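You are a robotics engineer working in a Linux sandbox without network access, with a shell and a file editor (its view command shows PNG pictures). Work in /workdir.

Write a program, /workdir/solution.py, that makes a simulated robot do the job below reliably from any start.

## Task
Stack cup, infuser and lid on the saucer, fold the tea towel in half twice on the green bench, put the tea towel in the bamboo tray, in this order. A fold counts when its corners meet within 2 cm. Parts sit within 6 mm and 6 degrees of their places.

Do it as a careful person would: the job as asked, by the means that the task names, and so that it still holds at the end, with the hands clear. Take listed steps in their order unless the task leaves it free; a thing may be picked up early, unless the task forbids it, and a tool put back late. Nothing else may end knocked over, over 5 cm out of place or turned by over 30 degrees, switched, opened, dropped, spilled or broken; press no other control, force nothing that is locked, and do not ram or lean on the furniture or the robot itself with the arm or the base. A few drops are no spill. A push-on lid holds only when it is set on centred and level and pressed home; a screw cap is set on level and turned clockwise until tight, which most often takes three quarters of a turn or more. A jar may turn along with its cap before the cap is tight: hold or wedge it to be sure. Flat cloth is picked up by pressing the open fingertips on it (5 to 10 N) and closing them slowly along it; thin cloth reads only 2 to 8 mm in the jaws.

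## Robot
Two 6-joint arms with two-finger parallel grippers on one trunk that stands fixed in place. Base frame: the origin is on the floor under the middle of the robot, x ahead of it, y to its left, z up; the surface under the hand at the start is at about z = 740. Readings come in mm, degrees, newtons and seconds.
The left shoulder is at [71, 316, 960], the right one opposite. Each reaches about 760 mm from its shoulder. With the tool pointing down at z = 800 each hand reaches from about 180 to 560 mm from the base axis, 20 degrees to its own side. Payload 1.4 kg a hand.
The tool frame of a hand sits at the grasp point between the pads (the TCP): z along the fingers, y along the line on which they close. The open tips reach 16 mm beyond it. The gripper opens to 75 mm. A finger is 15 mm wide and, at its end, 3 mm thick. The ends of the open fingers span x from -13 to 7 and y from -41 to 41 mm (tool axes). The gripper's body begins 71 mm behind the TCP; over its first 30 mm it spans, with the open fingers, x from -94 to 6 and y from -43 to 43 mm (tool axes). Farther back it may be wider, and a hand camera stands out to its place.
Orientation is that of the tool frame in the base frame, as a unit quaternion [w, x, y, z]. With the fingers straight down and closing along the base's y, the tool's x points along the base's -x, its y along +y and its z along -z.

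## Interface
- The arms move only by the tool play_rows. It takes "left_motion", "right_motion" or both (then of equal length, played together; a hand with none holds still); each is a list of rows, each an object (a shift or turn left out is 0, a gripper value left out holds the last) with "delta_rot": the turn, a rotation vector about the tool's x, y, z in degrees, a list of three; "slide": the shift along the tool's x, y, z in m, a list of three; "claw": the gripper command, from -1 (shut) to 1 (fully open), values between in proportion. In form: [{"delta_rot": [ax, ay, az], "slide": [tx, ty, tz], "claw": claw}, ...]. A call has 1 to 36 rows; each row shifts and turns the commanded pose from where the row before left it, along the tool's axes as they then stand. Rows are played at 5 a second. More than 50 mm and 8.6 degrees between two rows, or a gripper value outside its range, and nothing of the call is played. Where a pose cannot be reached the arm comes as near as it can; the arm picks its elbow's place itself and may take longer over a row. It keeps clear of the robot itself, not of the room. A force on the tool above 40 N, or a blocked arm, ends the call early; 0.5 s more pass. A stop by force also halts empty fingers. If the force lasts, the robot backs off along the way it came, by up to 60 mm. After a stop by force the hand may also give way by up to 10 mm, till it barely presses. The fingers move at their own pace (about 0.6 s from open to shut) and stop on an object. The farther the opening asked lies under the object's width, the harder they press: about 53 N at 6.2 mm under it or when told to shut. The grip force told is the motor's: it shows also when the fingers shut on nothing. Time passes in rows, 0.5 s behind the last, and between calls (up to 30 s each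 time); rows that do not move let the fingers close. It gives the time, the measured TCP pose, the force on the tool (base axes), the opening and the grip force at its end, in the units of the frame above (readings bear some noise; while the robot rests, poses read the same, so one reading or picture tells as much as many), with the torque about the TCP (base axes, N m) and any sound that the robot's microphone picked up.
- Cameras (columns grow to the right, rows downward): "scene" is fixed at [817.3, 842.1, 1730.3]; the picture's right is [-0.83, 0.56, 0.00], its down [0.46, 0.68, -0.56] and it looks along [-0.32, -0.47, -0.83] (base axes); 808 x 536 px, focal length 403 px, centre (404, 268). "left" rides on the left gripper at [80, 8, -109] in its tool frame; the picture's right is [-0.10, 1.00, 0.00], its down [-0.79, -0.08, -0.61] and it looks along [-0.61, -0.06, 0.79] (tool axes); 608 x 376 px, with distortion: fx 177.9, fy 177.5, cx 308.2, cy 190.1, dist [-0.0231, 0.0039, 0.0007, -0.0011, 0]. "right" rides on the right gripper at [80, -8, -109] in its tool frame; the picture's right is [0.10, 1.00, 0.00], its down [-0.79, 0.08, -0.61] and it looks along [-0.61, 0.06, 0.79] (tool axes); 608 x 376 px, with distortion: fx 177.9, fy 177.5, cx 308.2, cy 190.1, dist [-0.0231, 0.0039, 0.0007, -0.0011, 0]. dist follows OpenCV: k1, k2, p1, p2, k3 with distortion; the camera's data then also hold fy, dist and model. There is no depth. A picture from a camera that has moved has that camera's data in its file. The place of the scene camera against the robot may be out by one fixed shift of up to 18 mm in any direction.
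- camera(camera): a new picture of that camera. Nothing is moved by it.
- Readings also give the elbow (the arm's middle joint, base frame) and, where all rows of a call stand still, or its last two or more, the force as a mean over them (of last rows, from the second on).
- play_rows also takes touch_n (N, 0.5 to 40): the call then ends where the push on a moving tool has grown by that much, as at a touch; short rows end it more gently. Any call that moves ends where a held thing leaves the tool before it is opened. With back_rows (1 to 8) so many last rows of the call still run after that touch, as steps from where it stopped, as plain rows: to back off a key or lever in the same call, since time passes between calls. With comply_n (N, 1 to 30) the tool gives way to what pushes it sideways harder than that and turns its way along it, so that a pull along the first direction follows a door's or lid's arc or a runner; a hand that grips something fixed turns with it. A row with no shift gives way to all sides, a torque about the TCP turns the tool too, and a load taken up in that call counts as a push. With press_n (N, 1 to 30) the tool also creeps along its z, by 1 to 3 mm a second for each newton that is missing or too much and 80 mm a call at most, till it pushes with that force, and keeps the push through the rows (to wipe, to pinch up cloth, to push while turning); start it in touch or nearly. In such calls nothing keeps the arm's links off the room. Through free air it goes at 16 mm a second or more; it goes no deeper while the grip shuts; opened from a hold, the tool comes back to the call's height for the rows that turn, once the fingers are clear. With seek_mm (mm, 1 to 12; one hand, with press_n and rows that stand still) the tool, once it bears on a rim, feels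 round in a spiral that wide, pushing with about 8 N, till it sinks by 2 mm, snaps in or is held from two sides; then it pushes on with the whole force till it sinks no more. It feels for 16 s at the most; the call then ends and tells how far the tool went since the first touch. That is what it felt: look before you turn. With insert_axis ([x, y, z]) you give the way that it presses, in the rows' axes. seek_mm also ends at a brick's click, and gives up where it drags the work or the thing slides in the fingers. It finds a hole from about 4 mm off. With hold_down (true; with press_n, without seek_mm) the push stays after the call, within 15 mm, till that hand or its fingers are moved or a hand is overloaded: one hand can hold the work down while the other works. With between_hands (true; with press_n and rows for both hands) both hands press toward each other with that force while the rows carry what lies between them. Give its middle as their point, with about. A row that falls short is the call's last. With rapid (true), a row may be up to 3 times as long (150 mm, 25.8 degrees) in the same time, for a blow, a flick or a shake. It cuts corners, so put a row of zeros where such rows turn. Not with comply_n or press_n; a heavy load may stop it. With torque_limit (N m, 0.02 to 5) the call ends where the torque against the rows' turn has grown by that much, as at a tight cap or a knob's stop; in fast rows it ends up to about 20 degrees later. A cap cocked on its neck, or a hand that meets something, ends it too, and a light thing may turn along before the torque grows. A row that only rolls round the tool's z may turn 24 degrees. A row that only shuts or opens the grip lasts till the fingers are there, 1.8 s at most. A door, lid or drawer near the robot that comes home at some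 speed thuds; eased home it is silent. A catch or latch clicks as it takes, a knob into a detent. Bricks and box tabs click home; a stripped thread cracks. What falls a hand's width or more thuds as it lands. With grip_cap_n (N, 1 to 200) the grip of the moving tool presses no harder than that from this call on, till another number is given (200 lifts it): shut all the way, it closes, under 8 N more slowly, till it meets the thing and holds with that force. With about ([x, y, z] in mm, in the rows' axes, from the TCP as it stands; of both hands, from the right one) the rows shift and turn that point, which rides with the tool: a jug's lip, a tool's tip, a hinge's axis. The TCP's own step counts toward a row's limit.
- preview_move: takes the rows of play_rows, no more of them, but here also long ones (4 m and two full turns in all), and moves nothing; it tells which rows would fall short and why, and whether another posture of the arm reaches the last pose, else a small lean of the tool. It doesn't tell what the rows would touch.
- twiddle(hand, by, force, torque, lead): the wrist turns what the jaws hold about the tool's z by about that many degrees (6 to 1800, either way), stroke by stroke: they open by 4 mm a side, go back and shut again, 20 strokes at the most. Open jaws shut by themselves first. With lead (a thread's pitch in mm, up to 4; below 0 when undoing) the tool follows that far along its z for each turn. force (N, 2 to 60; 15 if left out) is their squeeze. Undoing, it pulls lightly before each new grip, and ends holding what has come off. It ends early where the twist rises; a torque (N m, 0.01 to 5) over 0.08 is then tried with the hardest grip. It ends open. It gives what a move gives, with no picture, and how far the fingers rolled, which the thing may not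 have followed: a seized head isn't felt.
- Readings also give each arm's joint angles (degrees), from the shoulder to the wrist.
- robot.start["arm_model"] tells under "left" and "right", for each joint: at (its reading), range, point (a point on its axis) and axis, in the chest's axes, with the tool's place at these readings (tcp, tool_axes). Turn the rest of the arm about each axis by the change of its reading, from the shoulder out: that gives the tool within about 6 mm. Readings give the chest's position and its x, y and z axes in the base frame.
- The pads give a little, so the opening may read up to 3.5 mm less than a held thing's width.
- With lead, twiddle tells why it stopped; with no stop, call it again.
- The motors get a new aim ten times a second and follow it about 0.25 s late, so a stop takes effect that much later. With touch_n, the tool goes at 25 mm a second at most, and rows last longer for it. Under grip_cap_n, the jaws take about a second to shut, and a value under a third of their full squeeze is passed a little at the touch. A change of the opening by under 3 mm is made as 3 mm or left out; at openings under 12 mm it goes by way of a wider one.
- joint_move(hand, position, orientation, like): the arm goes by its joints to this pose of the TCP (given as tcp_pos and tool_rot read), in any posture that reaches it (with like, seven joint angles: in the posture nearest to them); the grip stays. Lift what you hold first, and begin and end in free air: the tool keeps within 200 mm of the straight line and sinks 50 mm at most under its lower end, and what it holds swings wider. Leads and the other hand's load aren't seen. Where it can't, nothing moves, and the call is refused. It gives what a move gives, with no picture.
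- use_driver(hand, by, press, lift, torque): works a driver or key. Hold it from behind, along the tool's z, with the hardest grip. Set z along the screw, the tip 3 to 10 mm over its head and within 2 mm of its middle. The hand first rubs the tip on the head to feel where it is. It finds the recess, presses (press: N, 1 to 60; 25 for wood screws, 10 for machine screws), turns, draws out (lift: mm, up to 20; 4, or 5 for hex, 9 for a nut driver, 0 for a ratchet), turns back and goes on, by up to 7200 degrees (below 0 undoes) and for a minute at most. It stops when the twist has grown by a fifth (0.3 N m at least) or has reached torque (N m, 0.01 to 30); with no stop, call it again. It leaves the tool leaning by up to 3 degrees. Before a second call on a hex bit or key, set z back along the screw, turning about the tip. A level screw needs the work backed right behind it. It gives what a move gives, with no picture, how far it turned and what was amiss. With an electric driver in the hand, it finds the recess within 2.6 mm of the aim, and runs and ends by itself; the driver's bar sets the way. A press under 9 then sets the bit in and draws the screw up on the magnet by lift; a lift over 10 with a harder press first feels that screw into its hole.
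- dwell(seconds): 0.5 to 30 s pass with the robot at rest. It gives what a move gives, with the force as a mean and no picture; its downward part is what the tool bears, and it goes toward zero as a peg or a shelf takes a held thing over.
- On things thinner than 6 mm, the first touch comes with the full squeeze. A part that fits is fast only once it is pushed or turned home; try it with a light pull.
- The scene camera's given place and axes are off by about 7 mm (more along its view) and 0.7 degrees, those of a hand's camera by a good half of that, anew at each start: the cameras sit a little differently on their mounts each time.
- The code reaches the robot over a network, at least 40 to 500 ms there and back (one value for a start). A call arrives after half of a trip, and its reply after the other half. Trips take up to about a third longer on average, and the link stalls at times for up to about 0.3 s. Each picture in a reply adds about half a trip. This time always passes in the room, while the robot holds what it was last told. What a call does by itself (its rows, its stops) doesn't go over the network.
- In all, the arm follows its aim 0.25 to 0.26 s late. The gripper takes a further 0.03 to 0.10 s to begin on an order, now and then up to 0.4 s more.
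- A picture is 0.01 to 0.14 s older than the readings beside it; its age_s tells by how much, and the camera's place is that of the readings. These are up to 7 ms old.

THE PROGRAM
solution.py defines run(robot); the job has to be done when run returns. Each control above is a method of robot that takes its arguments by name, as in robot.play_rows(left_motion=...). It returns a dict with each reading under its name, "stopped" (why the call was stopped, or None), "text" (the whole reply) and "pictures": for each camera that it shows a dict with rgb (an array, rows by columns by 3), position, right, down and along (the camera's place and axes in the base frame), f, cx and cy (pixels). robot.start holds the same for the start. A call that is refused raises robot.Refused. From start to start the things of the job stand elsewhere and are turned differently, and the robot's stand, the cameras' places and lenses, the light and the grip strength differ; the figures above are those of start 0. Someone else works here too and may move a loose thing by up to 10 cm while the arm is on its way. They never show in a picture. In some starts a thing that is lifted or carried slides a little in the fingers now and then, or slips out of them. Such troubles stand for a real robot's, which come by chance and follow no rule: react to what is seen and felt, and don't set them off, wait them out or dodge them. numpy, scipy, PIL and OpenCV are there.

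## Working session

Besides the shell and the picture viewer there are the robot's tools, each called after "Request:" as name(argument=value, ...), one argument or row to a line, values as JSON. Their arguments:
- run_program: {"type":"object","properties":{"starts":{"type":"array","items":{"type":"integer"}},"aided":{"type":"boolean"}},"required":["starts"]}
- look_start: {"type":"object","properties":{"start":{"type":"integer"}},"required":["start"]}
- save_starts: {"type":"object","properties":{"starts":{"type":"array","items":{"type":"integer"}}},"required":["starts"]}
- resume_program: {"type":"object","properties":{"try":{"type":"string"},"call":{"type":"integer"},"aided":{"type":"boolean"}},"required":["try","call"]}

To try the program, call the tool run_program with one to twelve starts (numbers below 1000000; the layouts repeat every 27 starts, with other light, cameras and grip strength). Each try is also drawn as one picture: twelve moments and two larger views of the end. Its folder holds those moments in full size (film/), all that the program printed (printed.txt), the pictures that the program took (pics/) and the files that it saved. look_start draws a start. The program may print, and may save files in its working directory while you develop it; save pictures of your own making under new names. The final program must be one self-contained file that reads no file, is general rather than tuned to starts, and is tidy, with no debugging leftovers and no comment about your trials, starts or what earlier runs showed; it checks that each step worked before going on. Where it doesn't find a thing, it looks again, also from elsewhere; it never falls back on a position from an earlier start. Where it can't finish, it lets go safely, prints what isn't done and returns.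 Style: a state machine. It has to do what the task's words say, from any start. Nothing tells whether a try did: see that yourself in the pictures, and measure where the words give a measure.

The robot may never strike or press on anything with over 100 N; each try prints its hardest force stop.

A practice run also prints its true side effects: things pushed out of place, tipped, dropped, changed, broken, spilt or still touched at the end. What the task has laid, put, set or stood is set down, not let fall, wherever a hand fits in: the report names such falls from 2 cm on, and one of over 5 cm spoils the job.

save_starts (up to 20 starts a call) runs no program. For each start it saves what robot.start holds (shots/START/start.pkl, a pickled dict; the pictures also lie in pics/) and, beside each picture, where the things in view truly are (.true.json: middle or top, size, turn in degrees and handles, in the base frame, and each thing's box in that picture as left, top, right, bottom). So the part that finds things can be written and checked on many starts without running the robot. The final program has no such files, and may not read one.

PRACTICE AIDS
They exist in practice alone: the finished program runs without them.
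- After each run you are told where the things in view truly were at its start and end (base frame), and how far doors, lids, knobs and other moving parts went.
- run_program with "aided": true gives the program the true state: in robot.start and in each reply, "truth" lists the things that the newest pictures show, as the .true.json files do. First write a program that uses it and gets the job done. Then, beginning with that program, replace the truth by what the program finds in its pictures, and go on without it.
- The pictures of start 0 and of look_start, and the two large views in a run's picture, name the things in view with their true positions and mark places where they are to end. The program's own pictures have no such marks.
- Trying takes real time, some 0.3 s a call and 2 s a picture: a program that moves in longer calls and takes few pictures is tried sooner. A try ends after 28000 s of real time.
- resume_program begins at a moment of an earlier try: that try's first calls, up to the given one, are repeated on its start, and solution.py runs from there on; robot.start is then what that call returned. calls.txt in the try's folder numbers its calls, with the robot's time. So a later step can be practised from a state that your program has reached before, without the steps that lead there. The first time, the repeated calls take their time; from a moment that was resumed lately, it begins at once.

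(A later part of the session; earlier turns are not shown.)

```bash
cd /workdir; cat src/h_job.py src/e_body.py src/d_outlines.py
```

```text
# ---------------------------------------------------------------------------- the job

TRIES = 4
LOOKOUTS = ((300, 980, 0, 0), (400, 950, 15, 28), (350, 1000, -20, 15), (330, 930, 35, 20))


class Job:
    """The state machine: each state does one step, checks it and returns the next state."""

    def __init__(self, robot):
        self.body = Body(robot)
        self.stacker = Stacker(self.body)
        self.folder = Folder(self.body, self.stacker)
        self.counts = Counter()
        self.undone = ["stack the tea set", "fold the towel twice", "put the towel in the tray"]

    def once_more(self, what, limit=TRIES):
        """Count a repetition of something, and tell whether it is still within its limit."""
        key = what, self.stacker.stacked, self.folder.folds
        self.counts[key] += 1
        return self.counts[key] < limit

    def run(self, state):
        while state:
            note("state", state.__name__)
            try:
                state = state()
            except (Trouble, self.body.robot.Refused) as trouble:
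                print(f"{state.__name__}: {trouble}")
                state = self.recover()
        for step in self.undone:
            print("not done:", step)

    def recover(self):
        """Let go of what is held. Returns the state that looks anew, or None to give up."""
        try:
            if self.stacker.held is not None:
                self.stacker.put_back()
            if self.folder.grasps is not None:
                self.folder.put_down()
            self.body.withdraw([hand for hand in HANDS if self.body.pose(hand).p[2] < BENCH_Z + 150])
        except (Trouble, self.body.robot.Refused) as trouble:
            print("could not let go:", trouble)
            return None
        if not self.once_more("trouble"):
            return None
        return self.find_parts if self.stacker.stacked < len(STACK) else self.find_towel

    def look_out(self, x, z, yaw, tilt):
        self.body.travel({hand: Pose(np.array([x, 300 * SIDE[hand], z]), pointing_down(yaw * SIDE[hand], tilt))
                          for hand in HANDS}, self.folder.blocks(), FULL_OPENING)
        return [self.body.look(hand) for hand in HANDS]

    def find_parts(self):
        first = self.counts["trouble", self.stacker.stacked, 0]
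        pictures = [self.body.look("scene")]
        for k in (first, first + 1):
            pictures += self.look_out(*LOOKOUTS[k % len(LOOKOUTS)])[:1]
        self.stacker.find_all(pictures)
        return self.take_part

    def take_part(self):
        self.stacker.take()
        return self.seat_part

    def seat_part(self):
        self.stacker.seat()
        return self.check_part

    def check_part(self):
        if not self.stacker.sits_well():
            if not self.once_more("seat", 2):
                raise Trouble(f"the {self.stacker.base.name} does not sit well")
            self.stacker.stacked -= 1
        if self.stacker.stacked < len(STACK):
            return self.take_part
        self.undone.remove("stack the tea set")
        return self.find_towel

    def find_towel(self):
        folder = self.folder
        folder.survey(30.0 * self.counts["trouble", len(STACK), folder.folds])
        note("!FOUND", folder.folds, folder.towel)
        if folder.folds:
            return self.check_fold
        if folder.shift_needed().any() and self.once_more("slide"):
            return self.slide_towel
        return self.first_fold

    def slide_towel(self):
        self.folder.slide(self.folder.shift_needed())
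        return self.find_towel

    def first_fold(self):
        self.folder.pinch_first()
        self.folder.lay_first()
        return self.find_towel

    def check_fold(self):
        if not self.folder.lies_folded():
            print("the towel's corners may not meet")
        if self.folder.folds == 1:
            return self.second_fold
        if "fold the towel twice" in self.undone:
            self.undone.remove("fold the towel twice")
        return self.move_towel if self.folder.lined_up() or not self.once_more("turn", 3) else self.turn_towel

    def turn_towel(self):
        self.folder.line_up()
        return self.find_towel

    def second_fold(self):
        self.folder.pinch_second()
        self.folder.lay_second()
        return self.find_towel

    def move_towel(self):
        self.folder.bite()
        self.folder.put_in_tray()
        return self.check_tray

    def check_tray(self):
        self.folder.survey()
        if self.folder.lies_in_tray():
            self.undone.remove("put the towel in the tray")
        return None


def run(robot):
    job = Job(robot)
    job.run(job.find_parts)


# ---------------------------------------------------------------------------- moving and looking

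ROW_TIME = 0.2
ROWS_PER_CALL = 36
JOINT_SPEED = 55.0


class Trouble(Exception):
    """A step did not go as planned."""


class Block(namedtuple("Block", "middle half rounding top")):
    """Something to keep clear of: a box with rounded sides that reaches up to a height."""

    def gaps(self, some):
        aside = norm(np.maximum(abs(some[:, :2] - self.middle[:2]) - self.half, 0)) - self.rounding
        above = some[:, 2] - self.top
        outside = np.hypot(np.maximum(aside, 0), np.maximum(above, 0))
        return outside + np.minimum(np.maximum(aside, above), 0) - some[:, 3]


BENCH_BLOCK = Block(np.zeros(2), 5000.0, 0.0, BENCH_Z)
TRUNK_BLOCKS = [Block(BEAM.mean(0), np.ptp(BEAM, axis=0)[:2] / 2, 0.0, BEAM[:, 2].max()),
                *(Block(SHOULDER[hand], 0.0, 52.0, 1000.0) for hand in HANDS)]


def room_for(hand, pose, opening, blocks, fingers=True):
    """How far the hand and its wrist keep from the trunk and from these blocks."""
    some = balls(hand, pose, opening)[0 if fingers else 2 * len(FINGER_BALLS):TOOL_BALLS + 3]
    return min(block.gaps(some).min() for block in blocks + TRUNK_BLOCKS)


def swing(hand, start, goal, arch, count):
    """Poses on the way from start to goal by the joints, with the arm raised midway by arch."""
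    q0, q1 = inverse(hand, start)[0], inverse(hand, goal)[0]
    path = []
    for t in np.linspace(0, 1, count + 1)[1:-1]:
        lift = arch * np.sin(np.pi * t) ** 0.7 * np.array([0, -1, 0, 0.5, 0, 0])
        q = np.clip(q0 + (q1 - q0) * t + lift, JOINT_LOW + 3, JOINT_HIGH - 3)
        path.append(forward(hand, q)[0])
    return path + [goal]


def claw(opening):
    return float(np.clip(2 * opening / FULL_OPENING - 1, -1, 1))


def row(start, end, opening=None):
    """The row that leads from one pose to the next."""
    step = start.inverse() @ end
    grip = {} if opening is None else {"claw": claw(opening)}
    return {"slide": (step.p / 1000).tolist(), "delta_rot": turn_of(step.R).tolist(), **grip}


def camera_pose(data):
    u, _, v = np.linalg.svd(np.c_[data["right"], data["down"], data["along"]])
    return Pose(np.array(data["position"], float), u @ v)


class Body:
    """Both arms and all cameras, spoken to in the corrected frame."""

    def __init__(self, robot):
        self.robot, self.state = robot, robot.start
        self.chroma = {}
        pictures = robot.start["pictures"]
        scene = Picture(pictures["scene"], camera_pose(pictures["scene"]))
        scene.hide_beam()
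        self.calibration = Calibration(find_bench(scene))
        for name in ("scene",) + HANDS:
            self.develop(name, pictures[name])

    def read(self, hand):
        w, x, y, z = self.state[hand + "_tool_rot"]
        return Pose(np.array(self.state[hand + "_tcp_pos"], float),
                    Rotation.from_quat([x, y, z, w]).as_matrix())

    def pose(self, hand):
        return self.calibration.true_pose(hand, self.read(hand))

    def opening(self, hand):
        return self.state[hand + "_width"]

    def reaches(self, hand, pose, spare=17.0):
        return in_reach(hand, pose, spare - 25) and in_reach(
            hand, self.calibration.read_pose(hand, pose), spare)

    def look(self, name):
        return self.develop(name, self.robot.camera(camera=name)["pictures"][name])

    def develop(self, name, data):
        """Make a Picture of a camera's data, and learn from it where that camera is."""
        calibration, read = self.calibration, camera_pose(data)
        if name != "scene":
            read = Pose(self.read(name).p, read.R @ CAMERA_MOUNT[name].R.T)
        pose = calibration.camera(name, read)(calibration.x[calibration.PART[name]])
        picture = Picture(data, pose, self.chroma.get(name))
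        self.chroma[name] = picture.bench_chroma
        if name != "scene":
            if self.opening(name) > FULL_OPENING - 2 and not calibration.knows_mount(name):
                calibration.fit_fingers(name, picture, self.opening(name))
            picture.hide_hand(calibration.mount(name), self.opening(name))
        picture.hide_beam()
        for hand in HANDS:
            if hand != name:
                picture.hide_balls(balls(hand, self.pose(hand), self.opening(hand)))
        calibration.fit_bench(name, read, picture)
        if name != "scene" and calibration.belied_by(picture):
            note("forget", name)
            calibration.forget(name)
            calibration.fit_bench(name, read, picture)
        return picture

    def play(self, rows, **options):
        """Play rows of equal length for one hand or both. Returns why they stopped early."""
        for first in range(0, len(next(iter(rows.values()))), ROWS_PER_CALL):
            motions = {hand + "_motion": some[first:first + ROWS_PER_CALL]
                       for hand, some in rows.items()}
            self.state = self.robot.play_rows(**motions, **options)
            if self.state["stopped"]:
                return self.state["stopped"]
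            if "out of reach" in self.state["text"]:
                return "out of reach"
        return None

    def rest(self, seconds):
        self.state = self.robot.dwell(seconds=seconds)

    def reads(self, paths):
        """The paths as the arms would read them, each from where its hand stands."""
        return {hand: [self.read(hand)] + [self.calibration.read_pose(hand, pose) for pose in path]
                for hand, path in paths.items()}

    def can(self, paths):
        """Whether the robot would get through these waypoints without meeting itself."""
        motions = {hand + "_motion": [row(a, b) for a, b in zip(poses, poses[1:])]
                   for hand, poses in self.reads(paths).items()}
        return "fall short" not in self.robot.preview_move(**motions)["text"]

    def move(self, paths, speed=200.0, spin=38.0, opening=None, **options):
        """Lead the hands through their waypoints, in step with each other."""
        reads = self.reads(paths)
        twists = {hand: np.array([a.twist_to(b) for a, b in zip(poses, poses[1:])])
                  for hand, poses in reads.items()}
        seconds = 1e-3
        for hand, poses in reads.items():
            joints = np.diff([inverse(hand, pose)[0] for pose in poses], axis=0)
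            seconds = np.maximum(seconds, np.max([norm(twists[hand][:, :3]) / speed,
                                                  norm(twists[hand][:, 3:]) / spin,
                                                  abs(joints).max(1) / JOINT_SPEED], axis=0))
        clock = np.r_[0, np.cumsum(seconds)]
        ticks = np.linspace(0, clock[-1], 1 + int(np.ceil(clock[-1] / ROW_TIME)))
        progress = np.interp(ticks, clock, np.arange(len(clock)))
        legs = np.minimum(progress.astype(int), len(seconds) - 1)
        rows = {}
        for hand, poses in reads.items():
            steps = [poses[k].nudged((t - k) * twists[hand][k]) for t, k in zip(progress, legs)]
            rows[hand] = [row(a, b, opening) for a, b in zip(steps, steps[1:])]
        return self.play(rows, **options)

    def lead(self, paths, **options):
        """Move, and take an early stop for trouble."""
        stopped = self.move(paths, **options)
        if stopped:
            raise Trouble(f"the arm stopped ({stopped})")

    def settle(self, goals, tolerance=1.0, tries=3):
        """Work off what sag and friction have left between the hands and their goals."""
        for _ in range(tries):
            off = {hand: [goal] for hand, goal in goals.items()
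                   if norm(self.pose(hand).p - goal.p) > tolerance}
            if not off or self.move(off, speed=60.0):
                return

    def way_for(self, goals, blocks):
        """Swings to these goals, in an arch that is as high as it has to be; None if there is none."""
        for arch in (0, 6, 12, 20, 30, 42):
            paths = {hand: swing(hand, self.pose(hand), goal, arch, 12)
                     for hand, goal in goals.items()}
            rooms = [[room_for(hand, pose, self.opening(hand), blocks + [BENCH_BLOCK])
                      for pose in [self.pose(hand)] + path] for hand, path in paths.items()]
            clear = all(min(room) >= min(25, room[0] - 2, room[-1] - 2) for room in rooms)
            if clear and self.can(paths):
                return paths
        return None

    def travel(self, goals, blocks, opening=None):
        """Swing empty hands to their goals: together if they can, else one after the other."""
        for hands in [list(goals)] + [[hand] for hand in goals if len(goals) > 1]:
            paths = self.way_for({hand: goals[hand] for hand in hands}, blocks)
            if paths:
                self.lead(paths, opening=opening)
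                rest = {hand: goal for hand, goal in goals.items() if hand not in hands}
                return rest and self.travel(rest, blocks, opening)
        raise Trouble("no free way for the arm")

    def step(self, shifts, speed=150.0):
        """Shift the hands, drawing them in where an arm would else come to be stretched out."""
        paths = {}
        for hand, shift in shifts.items():
            pose = self.pose(hand).shifted(shift)
            beyond = inverse(hand, self.calibration.read_pose(hand, pose))[1] + 10
            paths[hand] = [pose.shifted(-max(0, beyond) * towards(bearing(hand, pose.p)))]
        return self.move(paths, speed)

    def withdraw(self, hands=HANDS):
        """Take the hands up and to their own sides."""
        for aside, up in ((0, 45), (50, 70)) if hands else ():
            self.step({hand: [0, aside * SIDE[hand], up] for hand in hands})

    def grip(self, hands, opening, pace=12.0, **options):
        """Open or shut the fingers by so many mm a row."""
        for _ in range(5):
            count = max(2, int(max(abs(self.opening(hand) - opening) for hand in hands) / pace))
            rows = {hand: [{"claw": claw(width), "delta_rot": [0, 0, 0.02 * (-1) ** k]} for k, width
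                           in enumerate(np.linspace(self.opening(hand), opening, count + 1)[1:])]
                    + [{}] * 2 for hand in hands}
            if not self.play(rows, **options):
                return


# ---------------------------------------------------------------------------- the towel and the tray

# The towel's check repeats after so many mm, and is at its lightest so far inward of the side.
CHECK_PERIOD, FIRST_CHECK = 39.5, 18.0
TRAY_HEIGHT, TRAY_FLOOR = 30.0, 5.0


class Outline:
    """A flat thing with four corners: near right, far right, far left, near left."""

    def __init__(self, corners):
        self.corners = corners
        self.middle = corners.mean(0)
        self.depths = norm(corners[[1, 2]] - corners[[0, 3]])
        self.widths = norm(corners[[3, 2]] - corners[[0, 1]])
        self.size = np.array([self.depths.mean(), self.widths.mean()])
        self.ahead = unit(np.cross(corners[2] + corners[3] - corners[0] - corners[1], UP)
                          + corners[1] + corners[2] - corners[0] - corners[3])
        self.yaw = heading(self.ahead)

    @classmethod
    def find(cls, pictures, bench, colour, thickness, mark=None):
        """The largest patch of a colour on the bench, if need be near pixels of a second one."""
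        plan = Plan(bench.p, BENCH_HALF - 4, 4.0)
        patch = plan.mean(pictures, colour, thickness / 2) > 0.5
        if mark:
            marks = cv2.blur(plan.mean(pictures, mark, thickness / 2), (13, 13))
            patch &= marks > 0.12
        patch = cv2.morphologyEx(patch.astype(np.uint8), cv2.MORPH_CLOSE, np.ones((3, 3)))
        patch = cv2.morphologyEx(patch, cv2.MORPH_OPEN, np.ones((7, 7)))
        _, labels, stats, _ = cv2.connectedComponentsWithStats(patch)
        areas = stats[1:, cv2.CC_STAT_AREA] * plan.cell ** 2
        if not (areas > 8000).any():
            return None
        box = cv2.boxPoints(cv2.minAreaRect(
            plan.xy[labels == 1 + np.argmax(areas)].astype(np.float32)))
        order = np.argsort([wrap(heading(corner - box.mean(0))) for corner in box])
        corners = np.array([at(corner, 0) for corner in box[order]])
        turns = [cls(np.roll(corners, k, axis=0)) for k in range(4)]
        return min(turns, key=lambda turned: abs(turned.yaw)).fit(pictures, colour, thickness, 12)

    def fit(self, pictures, colour, thickness, spread):
        """The outline, with corners that may be off by about so much, refined on its edges."""
        steps = np.linspace(0.08, 0.92, 22)[:, None, None]
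        shares = ((1 - steps) * np.eye(4) + steps * np.roll(np.eye(4), 1, axis=1)).reshape(-1, 4)
        sides = np.tile(np.roll(self.corners, -1, axis=0) - self.corners, (len(steps), 1))

        def moved(shifts):
            return self.corners + np.c_[shifts.reshape(4, 2), np.zeros(4)]

        def rim(picture, shifts):
            points = shares @ moved(shifts)
            averted = np.cross(sides, picture.pose.p - points)[:, 2] > 0
            return points + thickness * averted[:, None] * UP

        def residuals(shifts):
            return np.concatenate([
                ((picture.project(rim(picture, shifts)[rows]) - pixels) * normal).sum(1)
                for picture, (rows, pixels, normal) in zip(pictures, found)])

        shifts = np.zeros(8)
        for reach, scale in ((8, 3.0), (5, 1.5), (3, 1.0)):
            found = [picture.edges(rim(picture, shifts), rim(picture, shifts) + unit(sides), reach,
                                   getattr(picture, colour)) for picture in pictures]
            if sum(len(edges[0]) for edges in found) < 15:
                break
            shifts = robust_fit(residuals, shifts, 0, np.eye(8) / spread ** 2, scale)[0]
        return Outline(moved(shifts))

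    def stays(self, pictures, height):
        """Whether the pictures show next to no bare bench within the outline."""
        inner = np.array([self.point(*shares[:2]) for shares in rectangle(1 - 28 / self.size)])
        points = np.vstack([outline(inner, 10.0)[0] + z * UP for z in (0, height)])
        bare = sum(picture.sees(points) * (sample(picture.green, picture.project(points)) - 0.5)
                   for picture in pictures)
        return np.sum(bare > 0.1) < 14

    def hide(self, picture, height):
        """Leave a box of this outline and height out of a picture."""
        steps = np.linspace(0, 1, 15)[:, None, None]
        rim = (self.corners * steps + np.roll(self.corners, 1, axis=0) * (1 - steps)).reshape(-1, 3)
        picture.hide_ahead(np.vstack([rim, rim + height * UP]), 2)

    def point(self, ahead, left):
        """The point so far ahead of and to the left of the middle, by shares of the half sides."""
        weights = np.prod(1 + rectangle([ahead, left])[:, :2], axis=1) / 4
        return weights @ self.corners

    def side(self, ahead, left):
        """A point of the right or left side, and the way inward from it."""
        return self.point(ahead, left), unit(self.point(ahead, -left) - self.point(ahead, left))

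    def facing(self, way):
        """The middle of the long side that faces more nearly this way, and the way outward from it."""
        along = np.roll(self.corners, -1, axis=0) - self.corners
        outward = unit(np.cross(along, UP))
        k = max((0, 2) if self.size[0] > self.size[1] else (1, 3), key=lambda k: outward[k] @ way)
        return self.corners[k] + along[k] / 2, outward[k]


def cross_section(picture, origin, inward):
    """Look across the towel's side near a point of it.

    Returns how far inward of that point the side lies, and how far inward of the side the
    check of the top layer is at its lightest; None for either where too little is in view."""
    depths = np.arange(-35.0, 100.0)
    grid = origin + np.arange(-40, 40, 2)[:, None, None] * np.cross(inward, UP) + depths[:, None] * inward
    pixels = picture.project(grid + 2 * UP)
    rgb, clear = sample(picture.rgb, pixels), sample(picture.clear, pixels) > 0.99
    inside = rgb[clear & (depths > 20)]
    seen = clear.sum(0) >= 6
    if len(inside) < 300 or not seen[abs(depths) < 17].all():
        return None, None
    neither_white_nor_blue = np.linalg.svd(inside, full_matrices=False)[2][2]
    bench = (clear * (rgb @ neither_white_nor_blue)).sum(0) / (clear.sum(0) + 1e-6)
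    bench = np.where(seen, bench / np.median(bench[10:20][seen[10:20]]), 1.0 * (depths < 0))
    border = 18 + np.argmax(bench[18:] < 0.5)
    edge = depths[border - 8] - 0.5 + bench[border - 8:border + 8].sum()
    weights = np.clip(np.minimum(depths - edge - 12, edge + 66 - depths), 0, 8)
    rows = clear[:, weights > 0].all(1)
    if rows.sum() < 8:
        return edge, None
    angles = 2 * np.pi * (depths - edge) / CHECK_PERIOD
    waves = np.c_[np.cos(angles), np.sin(angles), np.ones(len(depths)), depths] * weights[:, None]
    wave = np.linalg.lstsq(waves, weights * rgb[rows, :, 0].mean(0), rcond=None)[0]
    return edge, heading(wave) / 360 * CHECK_PERIOD
```

```bash
cd /workdir; cat src/f_stack.py; cat dev/hooks.py dev/rec.py; cat /tmp/q.py
```

```text
# ---------------------------------------------------------------------------- stacking

Grip = namedtuple("Grip", "radius depth opening release widths")
GRIPS = {CUP: Grip(34.0, 22.0, 30.0, 17.0, (0.8, 11.0)),
         INFUSER: Grip(0.0, 9.0, 67.0, 11.0, (51.0, 66.0)),
         LID: Grip(0.0, 14.5, 45.0, 19.0, (10.0, 20.0))}
FINGERTIP = np.array([[7.0, 0, TIP], [-8.0, 0, TIP]])
HOVER = 60.0
BORNE_OUT = 0.5
SWINGS = (0, 15, -15, 30, -30, 50, -50, 70, -70, 90, -90)


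def grip_pose(part, yaw, tilt, side):
    """The tool's pose on a part that stands at the origin: on its middle, or on its rim."""
    grip, R = GRIPS[part], pointing_down(yaw, tilt)
    lowest = (FINGERTIP @ R.T)[:, 2].min()
    middle = R @ [-1.5 - 0.15 * grip.depth, 0, TIP - 0.5 * grip.depth]
    return Pose(np.r_[side * grip.radius * R[:2, 1] - middle[:2],
                      part.height - grip.depth - lowest], R)


class Stacker:
    """Finds the parts of the tea set and sets them on each other with the left hand."""

    hand = "left"

    def __init__(self, body):
        self.body = body
        self.where = {}
        self.handle = 0.0
        self.stacked = 1
        self.held = self.taken_at = None

    @property
    def part(self):
        return STACK[self.stacked]

    @property
    def base(self):
        return STACK[self.stacked - 1]

    def blocks(self, *but):
        """The parts as things to keep clear of."""
        blocks = [Block(pose.p, 0.0, part.radius, pose.p[2] + part.height)
                  for part, pose in self.where.items() if part not in but]
        if CUP in self.where and CUP not in but:
            cup = self.where[CUP].p
            blocks.append(Block(cup + 50 * towards(self.handle), 0.0, 17.0, cup[2] + 62))
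        return blocks

    def find_all(self, pictures):
        """Find the stack so far and the loose parts."""
        plan = Plan(self.body.calibration.bench.p, BENCH_HALF - 15, 5.0)
        places = plan.xy.reshape(-1, 2)
        for part in (SAUCER, CUP, LID, INFUSER):
            if part in STACK[1:self.stacked]:
                pose = upright(at(self.where[SAUCER].p, part.seat))
            else:
                pose, likeness = part.search(pictures, places)
                if likeness > 0.35:
                    pose = part.fit(pictures, pose, 8, 1, 0.1)[0]
                elif part is self.part and self.taken_at is not None:
                    pose = upright(at(self.where[SAUCER].p, part.seat))
                else:
                    raise Trouble(f"the {part.name} is not to be seen")
                places = places[norm(places - pose.p[:2]) > part.radius + 20]
            self.where[part] = pose
            part.hide(pictures, pose)
            if part is CUP and self.stacked == 1:
                self.handle = find_handle(pictures, pose)

    def measure(self, part, picture, sideways, upward, tilt=1.0):
        """Fit a standing part near where it was, past the others. Returns the pose found."""
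        was, eye = self.where[part], picture.pose.p
        for other, pose in self.where.items():
            aside = norm(pose.p[:2] - was.p[:2]) > 25
            if norm(pose.p - eye) < norm(was.p - eye) if aside else other.seat > part.seat:
                other.hide([picture], pose)
        pose, share = part.fit([picture], was, sideways, upward, tilt)
        note("measure", part.name, share, pose.p - was.p, slant(pose))
        if share < BORNE_OUT:
            raise Trouble(f"the {part.name} is not where it was")
        self.where[part] = upright(pose.p)
        return pose

    def strain(self, tool, rise, opening):
        """How awkward it is to take a pose and to rise from it; infinite where it can't be done."""
        poses = [tool, tool.shifted(rise * UP)]
        if not all(in_reach(self.hand, pose, 3.0) for pose in poses):
            return np.inf
        others = self.blocks(self.part, *STACK[:self.stacked])
        room = min(room_for(self.hand, tool, opening, others) + 4, room_for(
            self.hand, tool, opening, self.blocks(self.part) + [BENCH_BLOCK], fingers=False))
        if room < 5:
            return np.inf
        stretch = max(inverse(self.hand, pose)[1] for pose in poses)
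        q = inverse(self.hand, tool)[0]
        return 2 * max(0, 30 - room) + max(0, stretch + 35) + 0.1 * (abs(q[4] - 90) + abs(q[5]))

    def ways_to_seat(self, held):
        """Poses of the part in its seat, turned so that the hand gets there; the best first."""
        seat = self.where[self.base].p + (self.part.seat - self.base.seat) * UP
        yaw = bearing(self.hand, seat) - heading(held.inverse().R[:, 1]) + 90
        poses = [Pose(seat, rot_z(yaw + more)) for more in SWINGS]
        ways = [(self.strain(pose @ held.inverse(), self.part.entry + 30, GRIPS[self.part].opening),
                 pose) for pose in poses]
        return sorted(ways, key=lambda way: way[0])

    def choose_grip(self):
        """The tool's pose on the part with which both taking it and seating it come easiest."""
        part, foot = self.part, self.where[self.part]
        choices = []
        for tilt in range(0, 67, 3):
            for side in (1, -1) if part is CUP else (0,):
                seating = self.ways_to_seat(grip_pose(part, 0, tilt, side).inverse())[0][0]
                for more in SWINGS if np.isfinite(seating) else ():
                    yaw = bearing(self.hand, foot.p) + more
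                    if part is not CUP or abs(wrap(yaw + 90 * side - self.handle)) > 65:
                        grip = grip_pose(part, yaw, tilt, side)
                        taking = self.strain(foot @ grip, HOVER, GRIPS[part].opening)
                        choices.append((taking + seating + 0.6 * tilt, grip, (tilt, more, side)))
        choices.sort(key=lambda choice: choice[0])
        for strain, grip, what in choices[:12]:
            tool = foot @ grip
            if np.isfinite(strain) and self.body.can({self.hand: swing(
                    self.hand, self.body.pose(self.hand), tool.shifted(HOVER * UP), 20, 8) + [tool]}):
                note("grip", part.name, what, strain)
                return grip
        raise Trouble(f"the {part.name} is out of reach")

    def take(self):
        """Grip the next part and lift it a little."""
        body, hand, part = self.body, self.hand, self.part
        grip, tool = GRIPS[part], self.choose_grip()

        def over(height):
            return (self.where[part] @ tool).shifted(height * UP)

        body.travel({hand: over(HOVER)}, self.blocks(), grip.opening)
        self.measure(part, body.look(hand), 18, 5)
        body.lead({hand: [over(grip.depth + 10)]}, speed=80)
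        self.measure(part, body.look(hand), 6, 3)
        body.settle({hand: over(grip.depth + 5)})
        body.lead({hand: [over(2)]}, speed=40)
        self.measure(part, body.look(hand), 4, 3)
        body.settle({hand: over(0)}, 1.0, 3)
        note("at grip", body.pose(hand).p - over(0).p)
        body.grip([hand], 0, 6.0)
        self.taken_at = self.where[part]
        self.held = body.pose(hand).inverse() @ self.taken_at
        note("closed", body.opening(hand), body.pose(hand).p - over(0).p)
        self.check_grip()
        stacked = norm(self.taken_at.p[:2] - self.where[self.base].p[:2]) < 25
        body.lead({hand: [body.pose(hand).shifted((25 + stacked * part.entry) * UP)]}, speed=60)
        self.see_held()

    @property
    def holds(self):
        low, high = GRIPS[self.part].widths
        return low < self.body.opening(self.hand) < high

    def check_grip(self):
        if not self.holds:
            raise Trouble(f"the {self.part.name} is not in the grip")

    def see_held(self):
        """Measure how the part sits in the hand, in which it may have slid or swung."""
        self.check_grip()
        picture = self.body.look(self.hand)
        tool, pad = self.body.pose(self.hand), upright([0, 0, TIP - 6])
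        fits = []
        for angle in (0, 4, -4, 8, -8, 14, -14):
            swung = tool @ Pose(pad.p, rot_y(angle)) @ pad.inverse() @ self.held
            pose, share = self.part.fit([picture], swung, 5, 8, 4)
            fits.append((share - 0.004 * abs(angle), pose))
        share, pose = max(fits, key=lambda fit: fit[0])
        note("held", self.part.name, share, (tool @ self.held).twist_to(pose), slant(pose))
        if share < 0.8 * BORNE_OUT:
            raise Trouble(f"the {self.part.name} has shifted in the grip")
        self.held, self.where[self.part] = tool.inverse() @ pose, pose
        return picture

    def carrying(self, goal, height):
        """The part's poses on its way to a goal: level at this height, then up beside the goal."""
        start = self.body.pose(self.hand) @ self.held
        way = goal.p[:2] - start.p[:2]
        share = np.clip(1 - (self.part.radius + SAUCER.radius) / (norm(way) + 1e-6), 0, 1)
        beside, top = start.p[:2] + share * way, max(height, goal.p[2] - BENCH_Z)
        low = [at(start.p, height), at(beside, height)] if share else []
        corners = np.array([start.p, *low, at(beside, top), at(goal.p, top), goal.p])
        along = np.r_[0, np.cumsum(norm(np.diff(corners, axis=0)) + 1e-3)]
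        marks = np.unique(np.r_[along, np.linspace(0, along[-1], 14)])[1:]
        spin = start.twist_to(goal)[3:]
        return [Pose(np.array([np.interp(mark, along, column) for column in corners.T]),
                     turn(spin * mark / along[-1]) @ start.R) for mark in marks]

    def carry(self, goals):
        """Bring the part to the first of these poses it can reach, no higher than it has to."""
        hand, part, others = self.hand, self.part, self.blocks(self.part)
        skirt = rings((65 if part is CUP else part.radius, 0), (0, 0), step=6)
        for goal in goals:
            for height in (25, 45, 75, 95, 115):
                feet = self.carrying(goal, height)
                path = [foot @ self.held.inverse() for foot in feet]
                load = np.vstack([np.c_[foot.apply(skirt), np.zeros(len(skirt))] for foot in feet])
                if (all(block.gaps(load).min() > 7 for block in others)
                        and all(in_reach(hand, pose, 0.0) for pose in path)
                        and min(room_for(hand, pose, self.body.opening(hand), others)
                                for pose in path) > 5 and self.body.can({hand: path})):
                    note("carry", height)
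                    self.body.lead({hand: path}, speed=130, spin=30)
                    return goal
        raise Trouble(f"no free way for the {part.name}")

    def seat(self):
        """Carry the held part to the stack, line it up, lower it and let go."""
        body, hand, part, base = self.body, self.hand, self.part, self.base
        ways = [pose.shifted((part.entry + 22) * UP)
                for strain, pose in self.ways_to_seat(self.held)[:5] if np.isfinite(strain)]
        turned = self.carry(ways).R

        def over(height):
            foot = self.where[base].p + (part.seat - base.seat + height) * UP
            return Pose(foot, turned) @ self.held.inverse()

        self.measure(base, self.see_held(), 12, 4)
        for _ in range(4):
            body.lead({hand: [over(part.entry + 5)]}, speed=50)
            body.settle({hand: over(part.entry + 5)}, 1.0, 2)
            self.measure(base, self.see_held(), 4, 2)
            off = over(part.entry + 5).p - body.pose(hand).p
            note("off", off)
            if norm(off[:2]) < 1.2:
                break
        for height in (*np.linspace(part.entry, 1, 2 + int(part.entry / 20)), -2.5):
            body.move({hand: [over(height)]}, speed=30)
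            note("down", body.pose(hand).p - over(0).p, body.state[hand + "_wrist_force"])
        self.see_held()
        note("before release", self.where[part].p - self.where[base].p)
        self.let_go()
        self.stacked += 1

    def let_go(self):
        """Open the fingers and draw them up and clear."""
        body, hand, part = self.body, self.hand, self.part
        foot = body.pose(hand) @ self.held
        self.where[part], self.held = upright(foot.p), None
        if part is CUP:
            self.handle += heading(foot.R[:, 0])
        body.grip([hand], body.opening(hand) + GRIPS[part].release, 5.0)
        body.step({hand: 50 * UP}, 60)

    def put_back(self):
        """Set the held part down where it was taken, or else where it is, and let go."""
        body, hand = self.body, self.hand
        if self.holds and (body.pose(hand) @ self.held).p[2] > self.taken_at.p[2] + 10:
            try:
                self.carry([self.taken_at.shifted(22 * UP)])
            except Trouble as trouble:
                print(trouble)
            drop = (body.pose(hand) @ self.held).p[2] - BENCH_Z + 3
            body.move({hand: [body.pose(hand).shifted(-drop * UP)]}, speed=25, touch_n=8)
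        self.let_go()

    def sits_well(self):
        """Whether the topmost part sits level, centred and fully down."""
        part, picture = self.base, self.body.look(self.hand)
        pose = self.measure(part, picture, 8, 6, 6)
        off = pose.p - self.measure(SAUCER, picture, 8, 4).p - part.seat * UP
        note("SEATED", part.name, off, slant(pose))
        return norm(off[:2]) < 4.5 and off[2] < 3.5 and slant(pose) < 4.5
"""Development only: notes and truth."""
import numpy as np
CTX={}
def truth_corners(r):
    t=g=None
    for p in r.pics[::-1][:3]:
        T=p.get('truth')
        if not T: continue
        T={a['name']:a for a in (T['things'] if isinstance(T,dict) else T)}
        t=t or T.get('tea towel');g=g or T.get('green bench')
    if g: CTX['top']=np.array(g['top'],float)
    if t and 'top' in CTX: return r.body.calibration.bench.apply(np.array(t['own_corners'])-CTX['top']),t
    return None,None
def I(a): return str(np.round(np.asarray(a,float)).astype(int).tolist()).replace(' ','')
def fmt(a):
    if isinstance(a,(float,np.floating)): return f'{a:.2f}'
    if hasattr(a,'corners'): return f'{I(a.middle[:2])} yaw {a.yaw:.1f} d{I(a.depths)} w{I(a.widths)}'
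    if isinstance(a,(np.ndarray,list,tuple)):
        try: return str(np.round(np.asarray(a,float),1).tolist()).replace(' ','')
        except Exception: return str(a)
    return str(a)
def state(r,o=None):
    C,t=truth_corners(r)
    if C is None: return ''
    n=np.linalg.norm;gap=max(n(a-b) for a in C for b in C)
    if gap<120: s=f'GAP {gap:.1f} {I((C-C.mean(0)))} at {I(C.mean(0))}'
    elif n(C[0]-C[3])<120:
        e=C[2]-C[3]+C[1]-C[0];a=np.arctan2(e[1],e[0]);R=np.array([[np.cos(a),-np.sin(a),0],[np.sin(a),np.cos(a),0],[0,0,1]])
        s=f'HALF {I((C[0]-C[3])@R)} {I((C[1]-C[2])@R)} yaw {np.degrees(a):.1f} at {I(C[[3,2]])}'
    elif o is not None: s=f'err {I((o.corners-C)[:,:2])}'
    else: s=I(C)
    return f" || {s} top {t['top_z']}"
def pack(o):
    f=lambda k:('part',k.name) if hasattr(k,'seat') else k
    return {k:({f(a):b for a,b in v.items()} if isinstance(v,dict) else v) for k,v in vars(o).items() if k not in('body','stacker','folder','robot')}
def note(*a):
    r=CTX.get('rec');tag=str(a[0])
    if r is not None: r.tag=tag.lstrip('!')
    if r is not None and 'objects' in CTX:
        import copy;b,*rest=CTX['objects']
        r.states[len(r.log)]=copy.deepcopy((b.calibration.x,b.calibration.P,b.chroma,[pack(o) for o in rest]),{id(p):p for p in CTX.get('keep',())})
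    if CTX.get('quiet'): return
    if r is None: return print(*map(fmt,a))
    line=' '.join([f"[{len(r.log)} {r.last['t']:.0f}]",*map(fmt,a)])
    if tag[0]=='!' and CTX.get('peek'):
        for c in CTX.get('also',{}).get(r.tag,[])+CTX['peek']: r.camera(camera=c)
        line+=state(r) if r.tag!='station' else ' '+str(np.round(truth_corners(r)[0],1).tolist()).replace(' ','')
    elif tag in('towel','PINCHED'): line+=state(r,a[-1])
    open('notes.txt','a').write(line+'\n')
    if tag=='!FOUND' and a[1]==CTX.get('stop'): raise TimeoutError
    if tag.isupper() and not CTX.get('mute'): print(line if tag!='PINCHED' else ' '.join(line.split()[:5]))
"""Recorder proxy for experiments."""
import pickle,time,numpy as np
class Rec:
    def __init__(s,robot):
        s.r=robot;s.start=robot.start;s.Refused=robot.Refused;s.log=[];s.pics=[];s.last=robot.start;s.tag='';s.truth=robot.start.get('truth');s.t0=time.time();s.body=None;s.states={};s.cap=1e9
    def __getattr__(s,name):
        f=getattr(s.r,name)
        def g(**k):
            if s.last['t']>s.cap: raise TimeoutError('CAP')
            r=f(**k)
            if 'truth' in r: s.truth=r['truth']
            if 't' in r: s.last=r
            s.log.append((name,k,{a:b for a,b in r.items() if a!='pictures'},s.tag))
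            if name=='camera':
                c=k['camera'];p=dict(r['pictures'][c]);p.update(cam=c,tag=s.tag,call=len(s.log),truth=r.get('truth'),state={a:b for a,b in s.last.items() if a not in('pictures','truth')})
                if s.body is not None: p['x']=s.body.calibration.x.copy();p['P']=s.body.calibration.P.copy();p['chroma']=dict(s.body.chroma)
                s.pics.append(p)
            return r
        return g
    def things(s):
        t=s.truth;t=t['things'] if isinstance(t,dict) and 'things' in t else t
        return {x['name']:x for x in t}
    def show(s,tag,*hands):
        r=s.last;o=f"[{len(s.log)}] {tag} t={r['t']} real={time.time()-s.t0:.0f}"
        for h in hands: o+=f" | {h[0]} {s.body.pose(h).p.round(1)} F={r[h+'_wrist_force']} w={r[h+'_width']} g={r[h+'_grasp_force']}"
        print(o,r['stopped'] or '')
    def save(s): pickle.dump(s.states,open('states.pkl','wb'));pickle.dump({'log':s.log,'pics':s.pics,'start':s.start},open('data.pkl','wb'))
# q RUN : one block per start
import sys,glob,re
for d in sorted(glob.glob(f'/workdir/runs/{sys.argv[1]}_*')):
    P=open(d+'/printed.txt').read().split('\n');N=open(d+'/notes.txt').read().split('\n') if glob.glob(d+'/notes.txt') else []
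    s=int(d.split('start')[-1]);print(f'--- {s} L{s%27}',P[0][8:],[l for l in P[1:] if l and l[0]!='['][:4])
    for l in N:
        w=l.split(' ',2)[-1]
        if re.match(sys.argv[2] if len(sys.argv)>2 else r'!FOUND [12]|!BITTEN|!laid|!open|!free|!END',w): print('  ',re.sub(r'\[\d+,-?\d+\] yaw.*?\|\|','',w)[:170])
```

```bash
cd /workdir; for d in runs/144_* runs/145_*; do echo "$d: $(grep -o 'ledge [^[]*' $d/notes.txt | sed 's/ledge //' | tr '\n' '|') $(grep '!FOUND 1' $d/notes.txt | sed 's/.*||//' | head -1)"; done
```

```text
runs/144_start162: 0.02 1.62 |0.70 1.50 |1.18 2.97 |1.35 4.72 |1.72 5.10 |5.89 7.56 |  HALF [2,8,2] [0,10,2] yaw -14.8 at [[260,-94,741],[566,-176,741]] top 754.0
runs/144_start163: -1.83 3.39 |-2.14 3.70 |-1.68 4.72 |-1.60 5.03 |-1.33 5.36 |-0.47 7.28 |-0.47 8.27 |  HALF [29,-21,0] [28,17,0] yaw -26.4 at [[225,-43,741],[500,-201,741]] top 771.0
runs/144_start166: 1.30 2.82 |1.75 2.74 |1.89 2.82 |2.32 2.95 |2.58 3.14 |3.27 3.22 |4.07 7.09 |  HALF [0,7,2] [-1,8,2] yaw -31.2 at [[213,-164,741],[483,-328,741]] top 753.0
runs/144_start170: 1.33 1.02 |1.46 1.32 |1.06 1.80 |1.12 2.82 |1.49 2.60 |2.53 3.08 |3.83 4.49 |  HALF [3,6,2] [0,6,2] yaw -26.2 at [[214,-80,741],[497,-219,741]] top 753.0
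runs/144_start171: 1.13 1.66 |1.02 2.41 |0.90 2.84 |1.16 2.06 |1.64 2.91 |4.07 5.86 |  HALF [3,6,2] [1,7,1] yaw -14.2 at [[249,-132,741],[555,-210,741]] top 753.0
runs/144_start172: 1.89 2.91 |1.83 1.99 |1.64 1.96 |2.02 1.93 |1.77 1.98 |3.38 4.79 |  HALF [1,5,2] [0,8,2] yaw -20.0 at [[259,-108,741],[556,-217,741]] top 755.0
runs/144_start175: -9.38 -8.53 |-7.07 -5.27 |-4.52 -0.97 |-1.83 3.64 |0.29 6.84 |1.49 7.14 |  HALF [2,38,2] [2,41,1] yaw -14.1 at [[255,-133,741],[561,-211,741]] top 753.0
runs/144_start180: 24.61 3.00 |  HALF [2,21,2] [-3,-2,0] yaw -16.4 at [[246,-147,741],[552,-225,741]] top 759.0
runs/144_start181: -2.08 5.01 |-0.39 4.66 |0.57 3.52 |0.89 -1.82 |1.17 -0.69 |2.34 1.26 |5.23 3.01 |  HALF [-2,9,1] [-4,5,2] yaw -14.8 at [[244,-129,741],[550,-208,741]] top 753.0
runs/144_start183: 1.32 2.29 |1.17 2.56 |2.10 2.56 |3.12 2.82 |7.68 5.67 |  HALF [-4,11,2] [-6,6,2] yaw -13.8 at [[252,-137,741],[560,-210,741]] top 754.0
runs/144_start185: 7.00 18.13 |  HALF [0,10,2] [-1,14,2] yaw -17.1 at [[316,-187,741],[618,-282,741]] top 763.0
runs/144_start188: -1.07 3.90 |-1.39 4.14 |-0.58 3.91 |0.26 2.79 |0.60 -0.73 |1.31 1.42 |1.55 1.75 |3.32 3.28 |6.02 5.76 |  HALF [0,9,2] [-2,8,2] yaw -14.8 at [[246,-123,741],[551,-203,741]] top 753.0
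runs/145_start136: 1.24 1.84 |0.96 3.05 |0.84 2.00 |1.17 2.24 |1.11 6.13 |1.66 6.31 |  HALF [3,2,2] [1,8,1] yaw -21.0 at [[237,-102,741],[531,-218,741]] top 753.0
runs/145_start140: 0.28 0.51 |0.48 0.43 |0.54 0.44 |0.82 0.78 |1.61 1.29 |1.60 1.52 |3.96 2.45 |5.21 6.63 |  HALF [1,8,2] [-2,9,2] yaw -13.9 at [[265,-87,741],[573,-164,741]] top 753.0
runs/145_start143: 1.12 2.00 |1.22 1.64 |1.07 2.18 |1.18 1.63 |1.24 1.94 |1.56 2.35 |2.70 5.44 |  HALF [1,5,2] [-3,8,2] yaw -25.8 at [[217,-80,741],[502,-219,741]] top 753.0
runs/145_start145: 1.34 2.11 |1.29 1.85 |1.05 2.55 |1.53 2.58 |2.58 1.94 |4.51 2.53 |5.34 5.16 |  HALF [0,7,2] [-2,6,2] yaw -13.6 at [[257,-130,741],[565,-203,741]] top 752.0
runs/145_start152: 0.80 1.61 |0.93 1.68 |0.66 1.70 |1.07 1.51 |0.77 2.08 |1.61 1.87 |3.80 4.84 |  HALF [2,6,2] [-2,7,2] yaw -13.7 at [[245,-125,741],[553,-201,741]] top 752.0
runs/145_start158: 2.25 4.53 |3.97 5.05 |  HALF [-2,7,1] [-3,7,2] yaw -20.2 at [[301,-177,741],[598,-287,741]] top 753.0
runs/145_start163: 27.30 -8.45 |  HALF [16,-48,0] [25,10,0] yaw -21.7 at [[261,-57,741],[530,-195,741]] top 765.0
runs/145_start172: 0.75 2.12 |0.89 1.48 |1.46 1.27 |1.41 2.24 |3.60 6.28 |  HALF [2,5,2] [0,8,2] yaw -20.6 at [[258,-108,741],[554,-220,741]] top 754.0
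runs/145_start175: 1.08 2.09 |1.14 2.23 |1.13 2.05 |1.44 1.90 |2.34 3.89 |4.92 7.25 |  HALF [3,6,2] [0,8,2] yaw -14.3 at [[255,-130,741],[562,-210,741]] top 753.0
runs/145_start180: 1.18 2.13 |1.14 2.65 |1.97 2.33 |3.85 4.42 |  HALF [0,6,2] [-1,6,2] yaw -13.7 at [[244,-154,741],[551,-229,741]] top 751.0
runs/145_start181: -2.51 2.12 |-2.76 1.95 |-2.50 1.51 |-0.69 1.93 |0.02 2.24 |0.47 2.90 |0.85 5.03 |0.96 6.06 |1.41 6.80 |  HALF [2,2,2] [-1,9,2] yaw -15.5 at [[245,-115,741],[550,-204,741]] top 753.0
runs/145_start188: -0.06 -2.03 |-0.03 -2.26 |-0.08 -0.01 |0.39 2.05 |0.32 2.26 |0.52 2.34 |0.90 2.15 |1.11 2.49 |3.92 5.48 |  HALF [3,6,2] [0,7,2] yaw -13.6 at [[248,-122,741],[556,-197,741]] top 753.0
```

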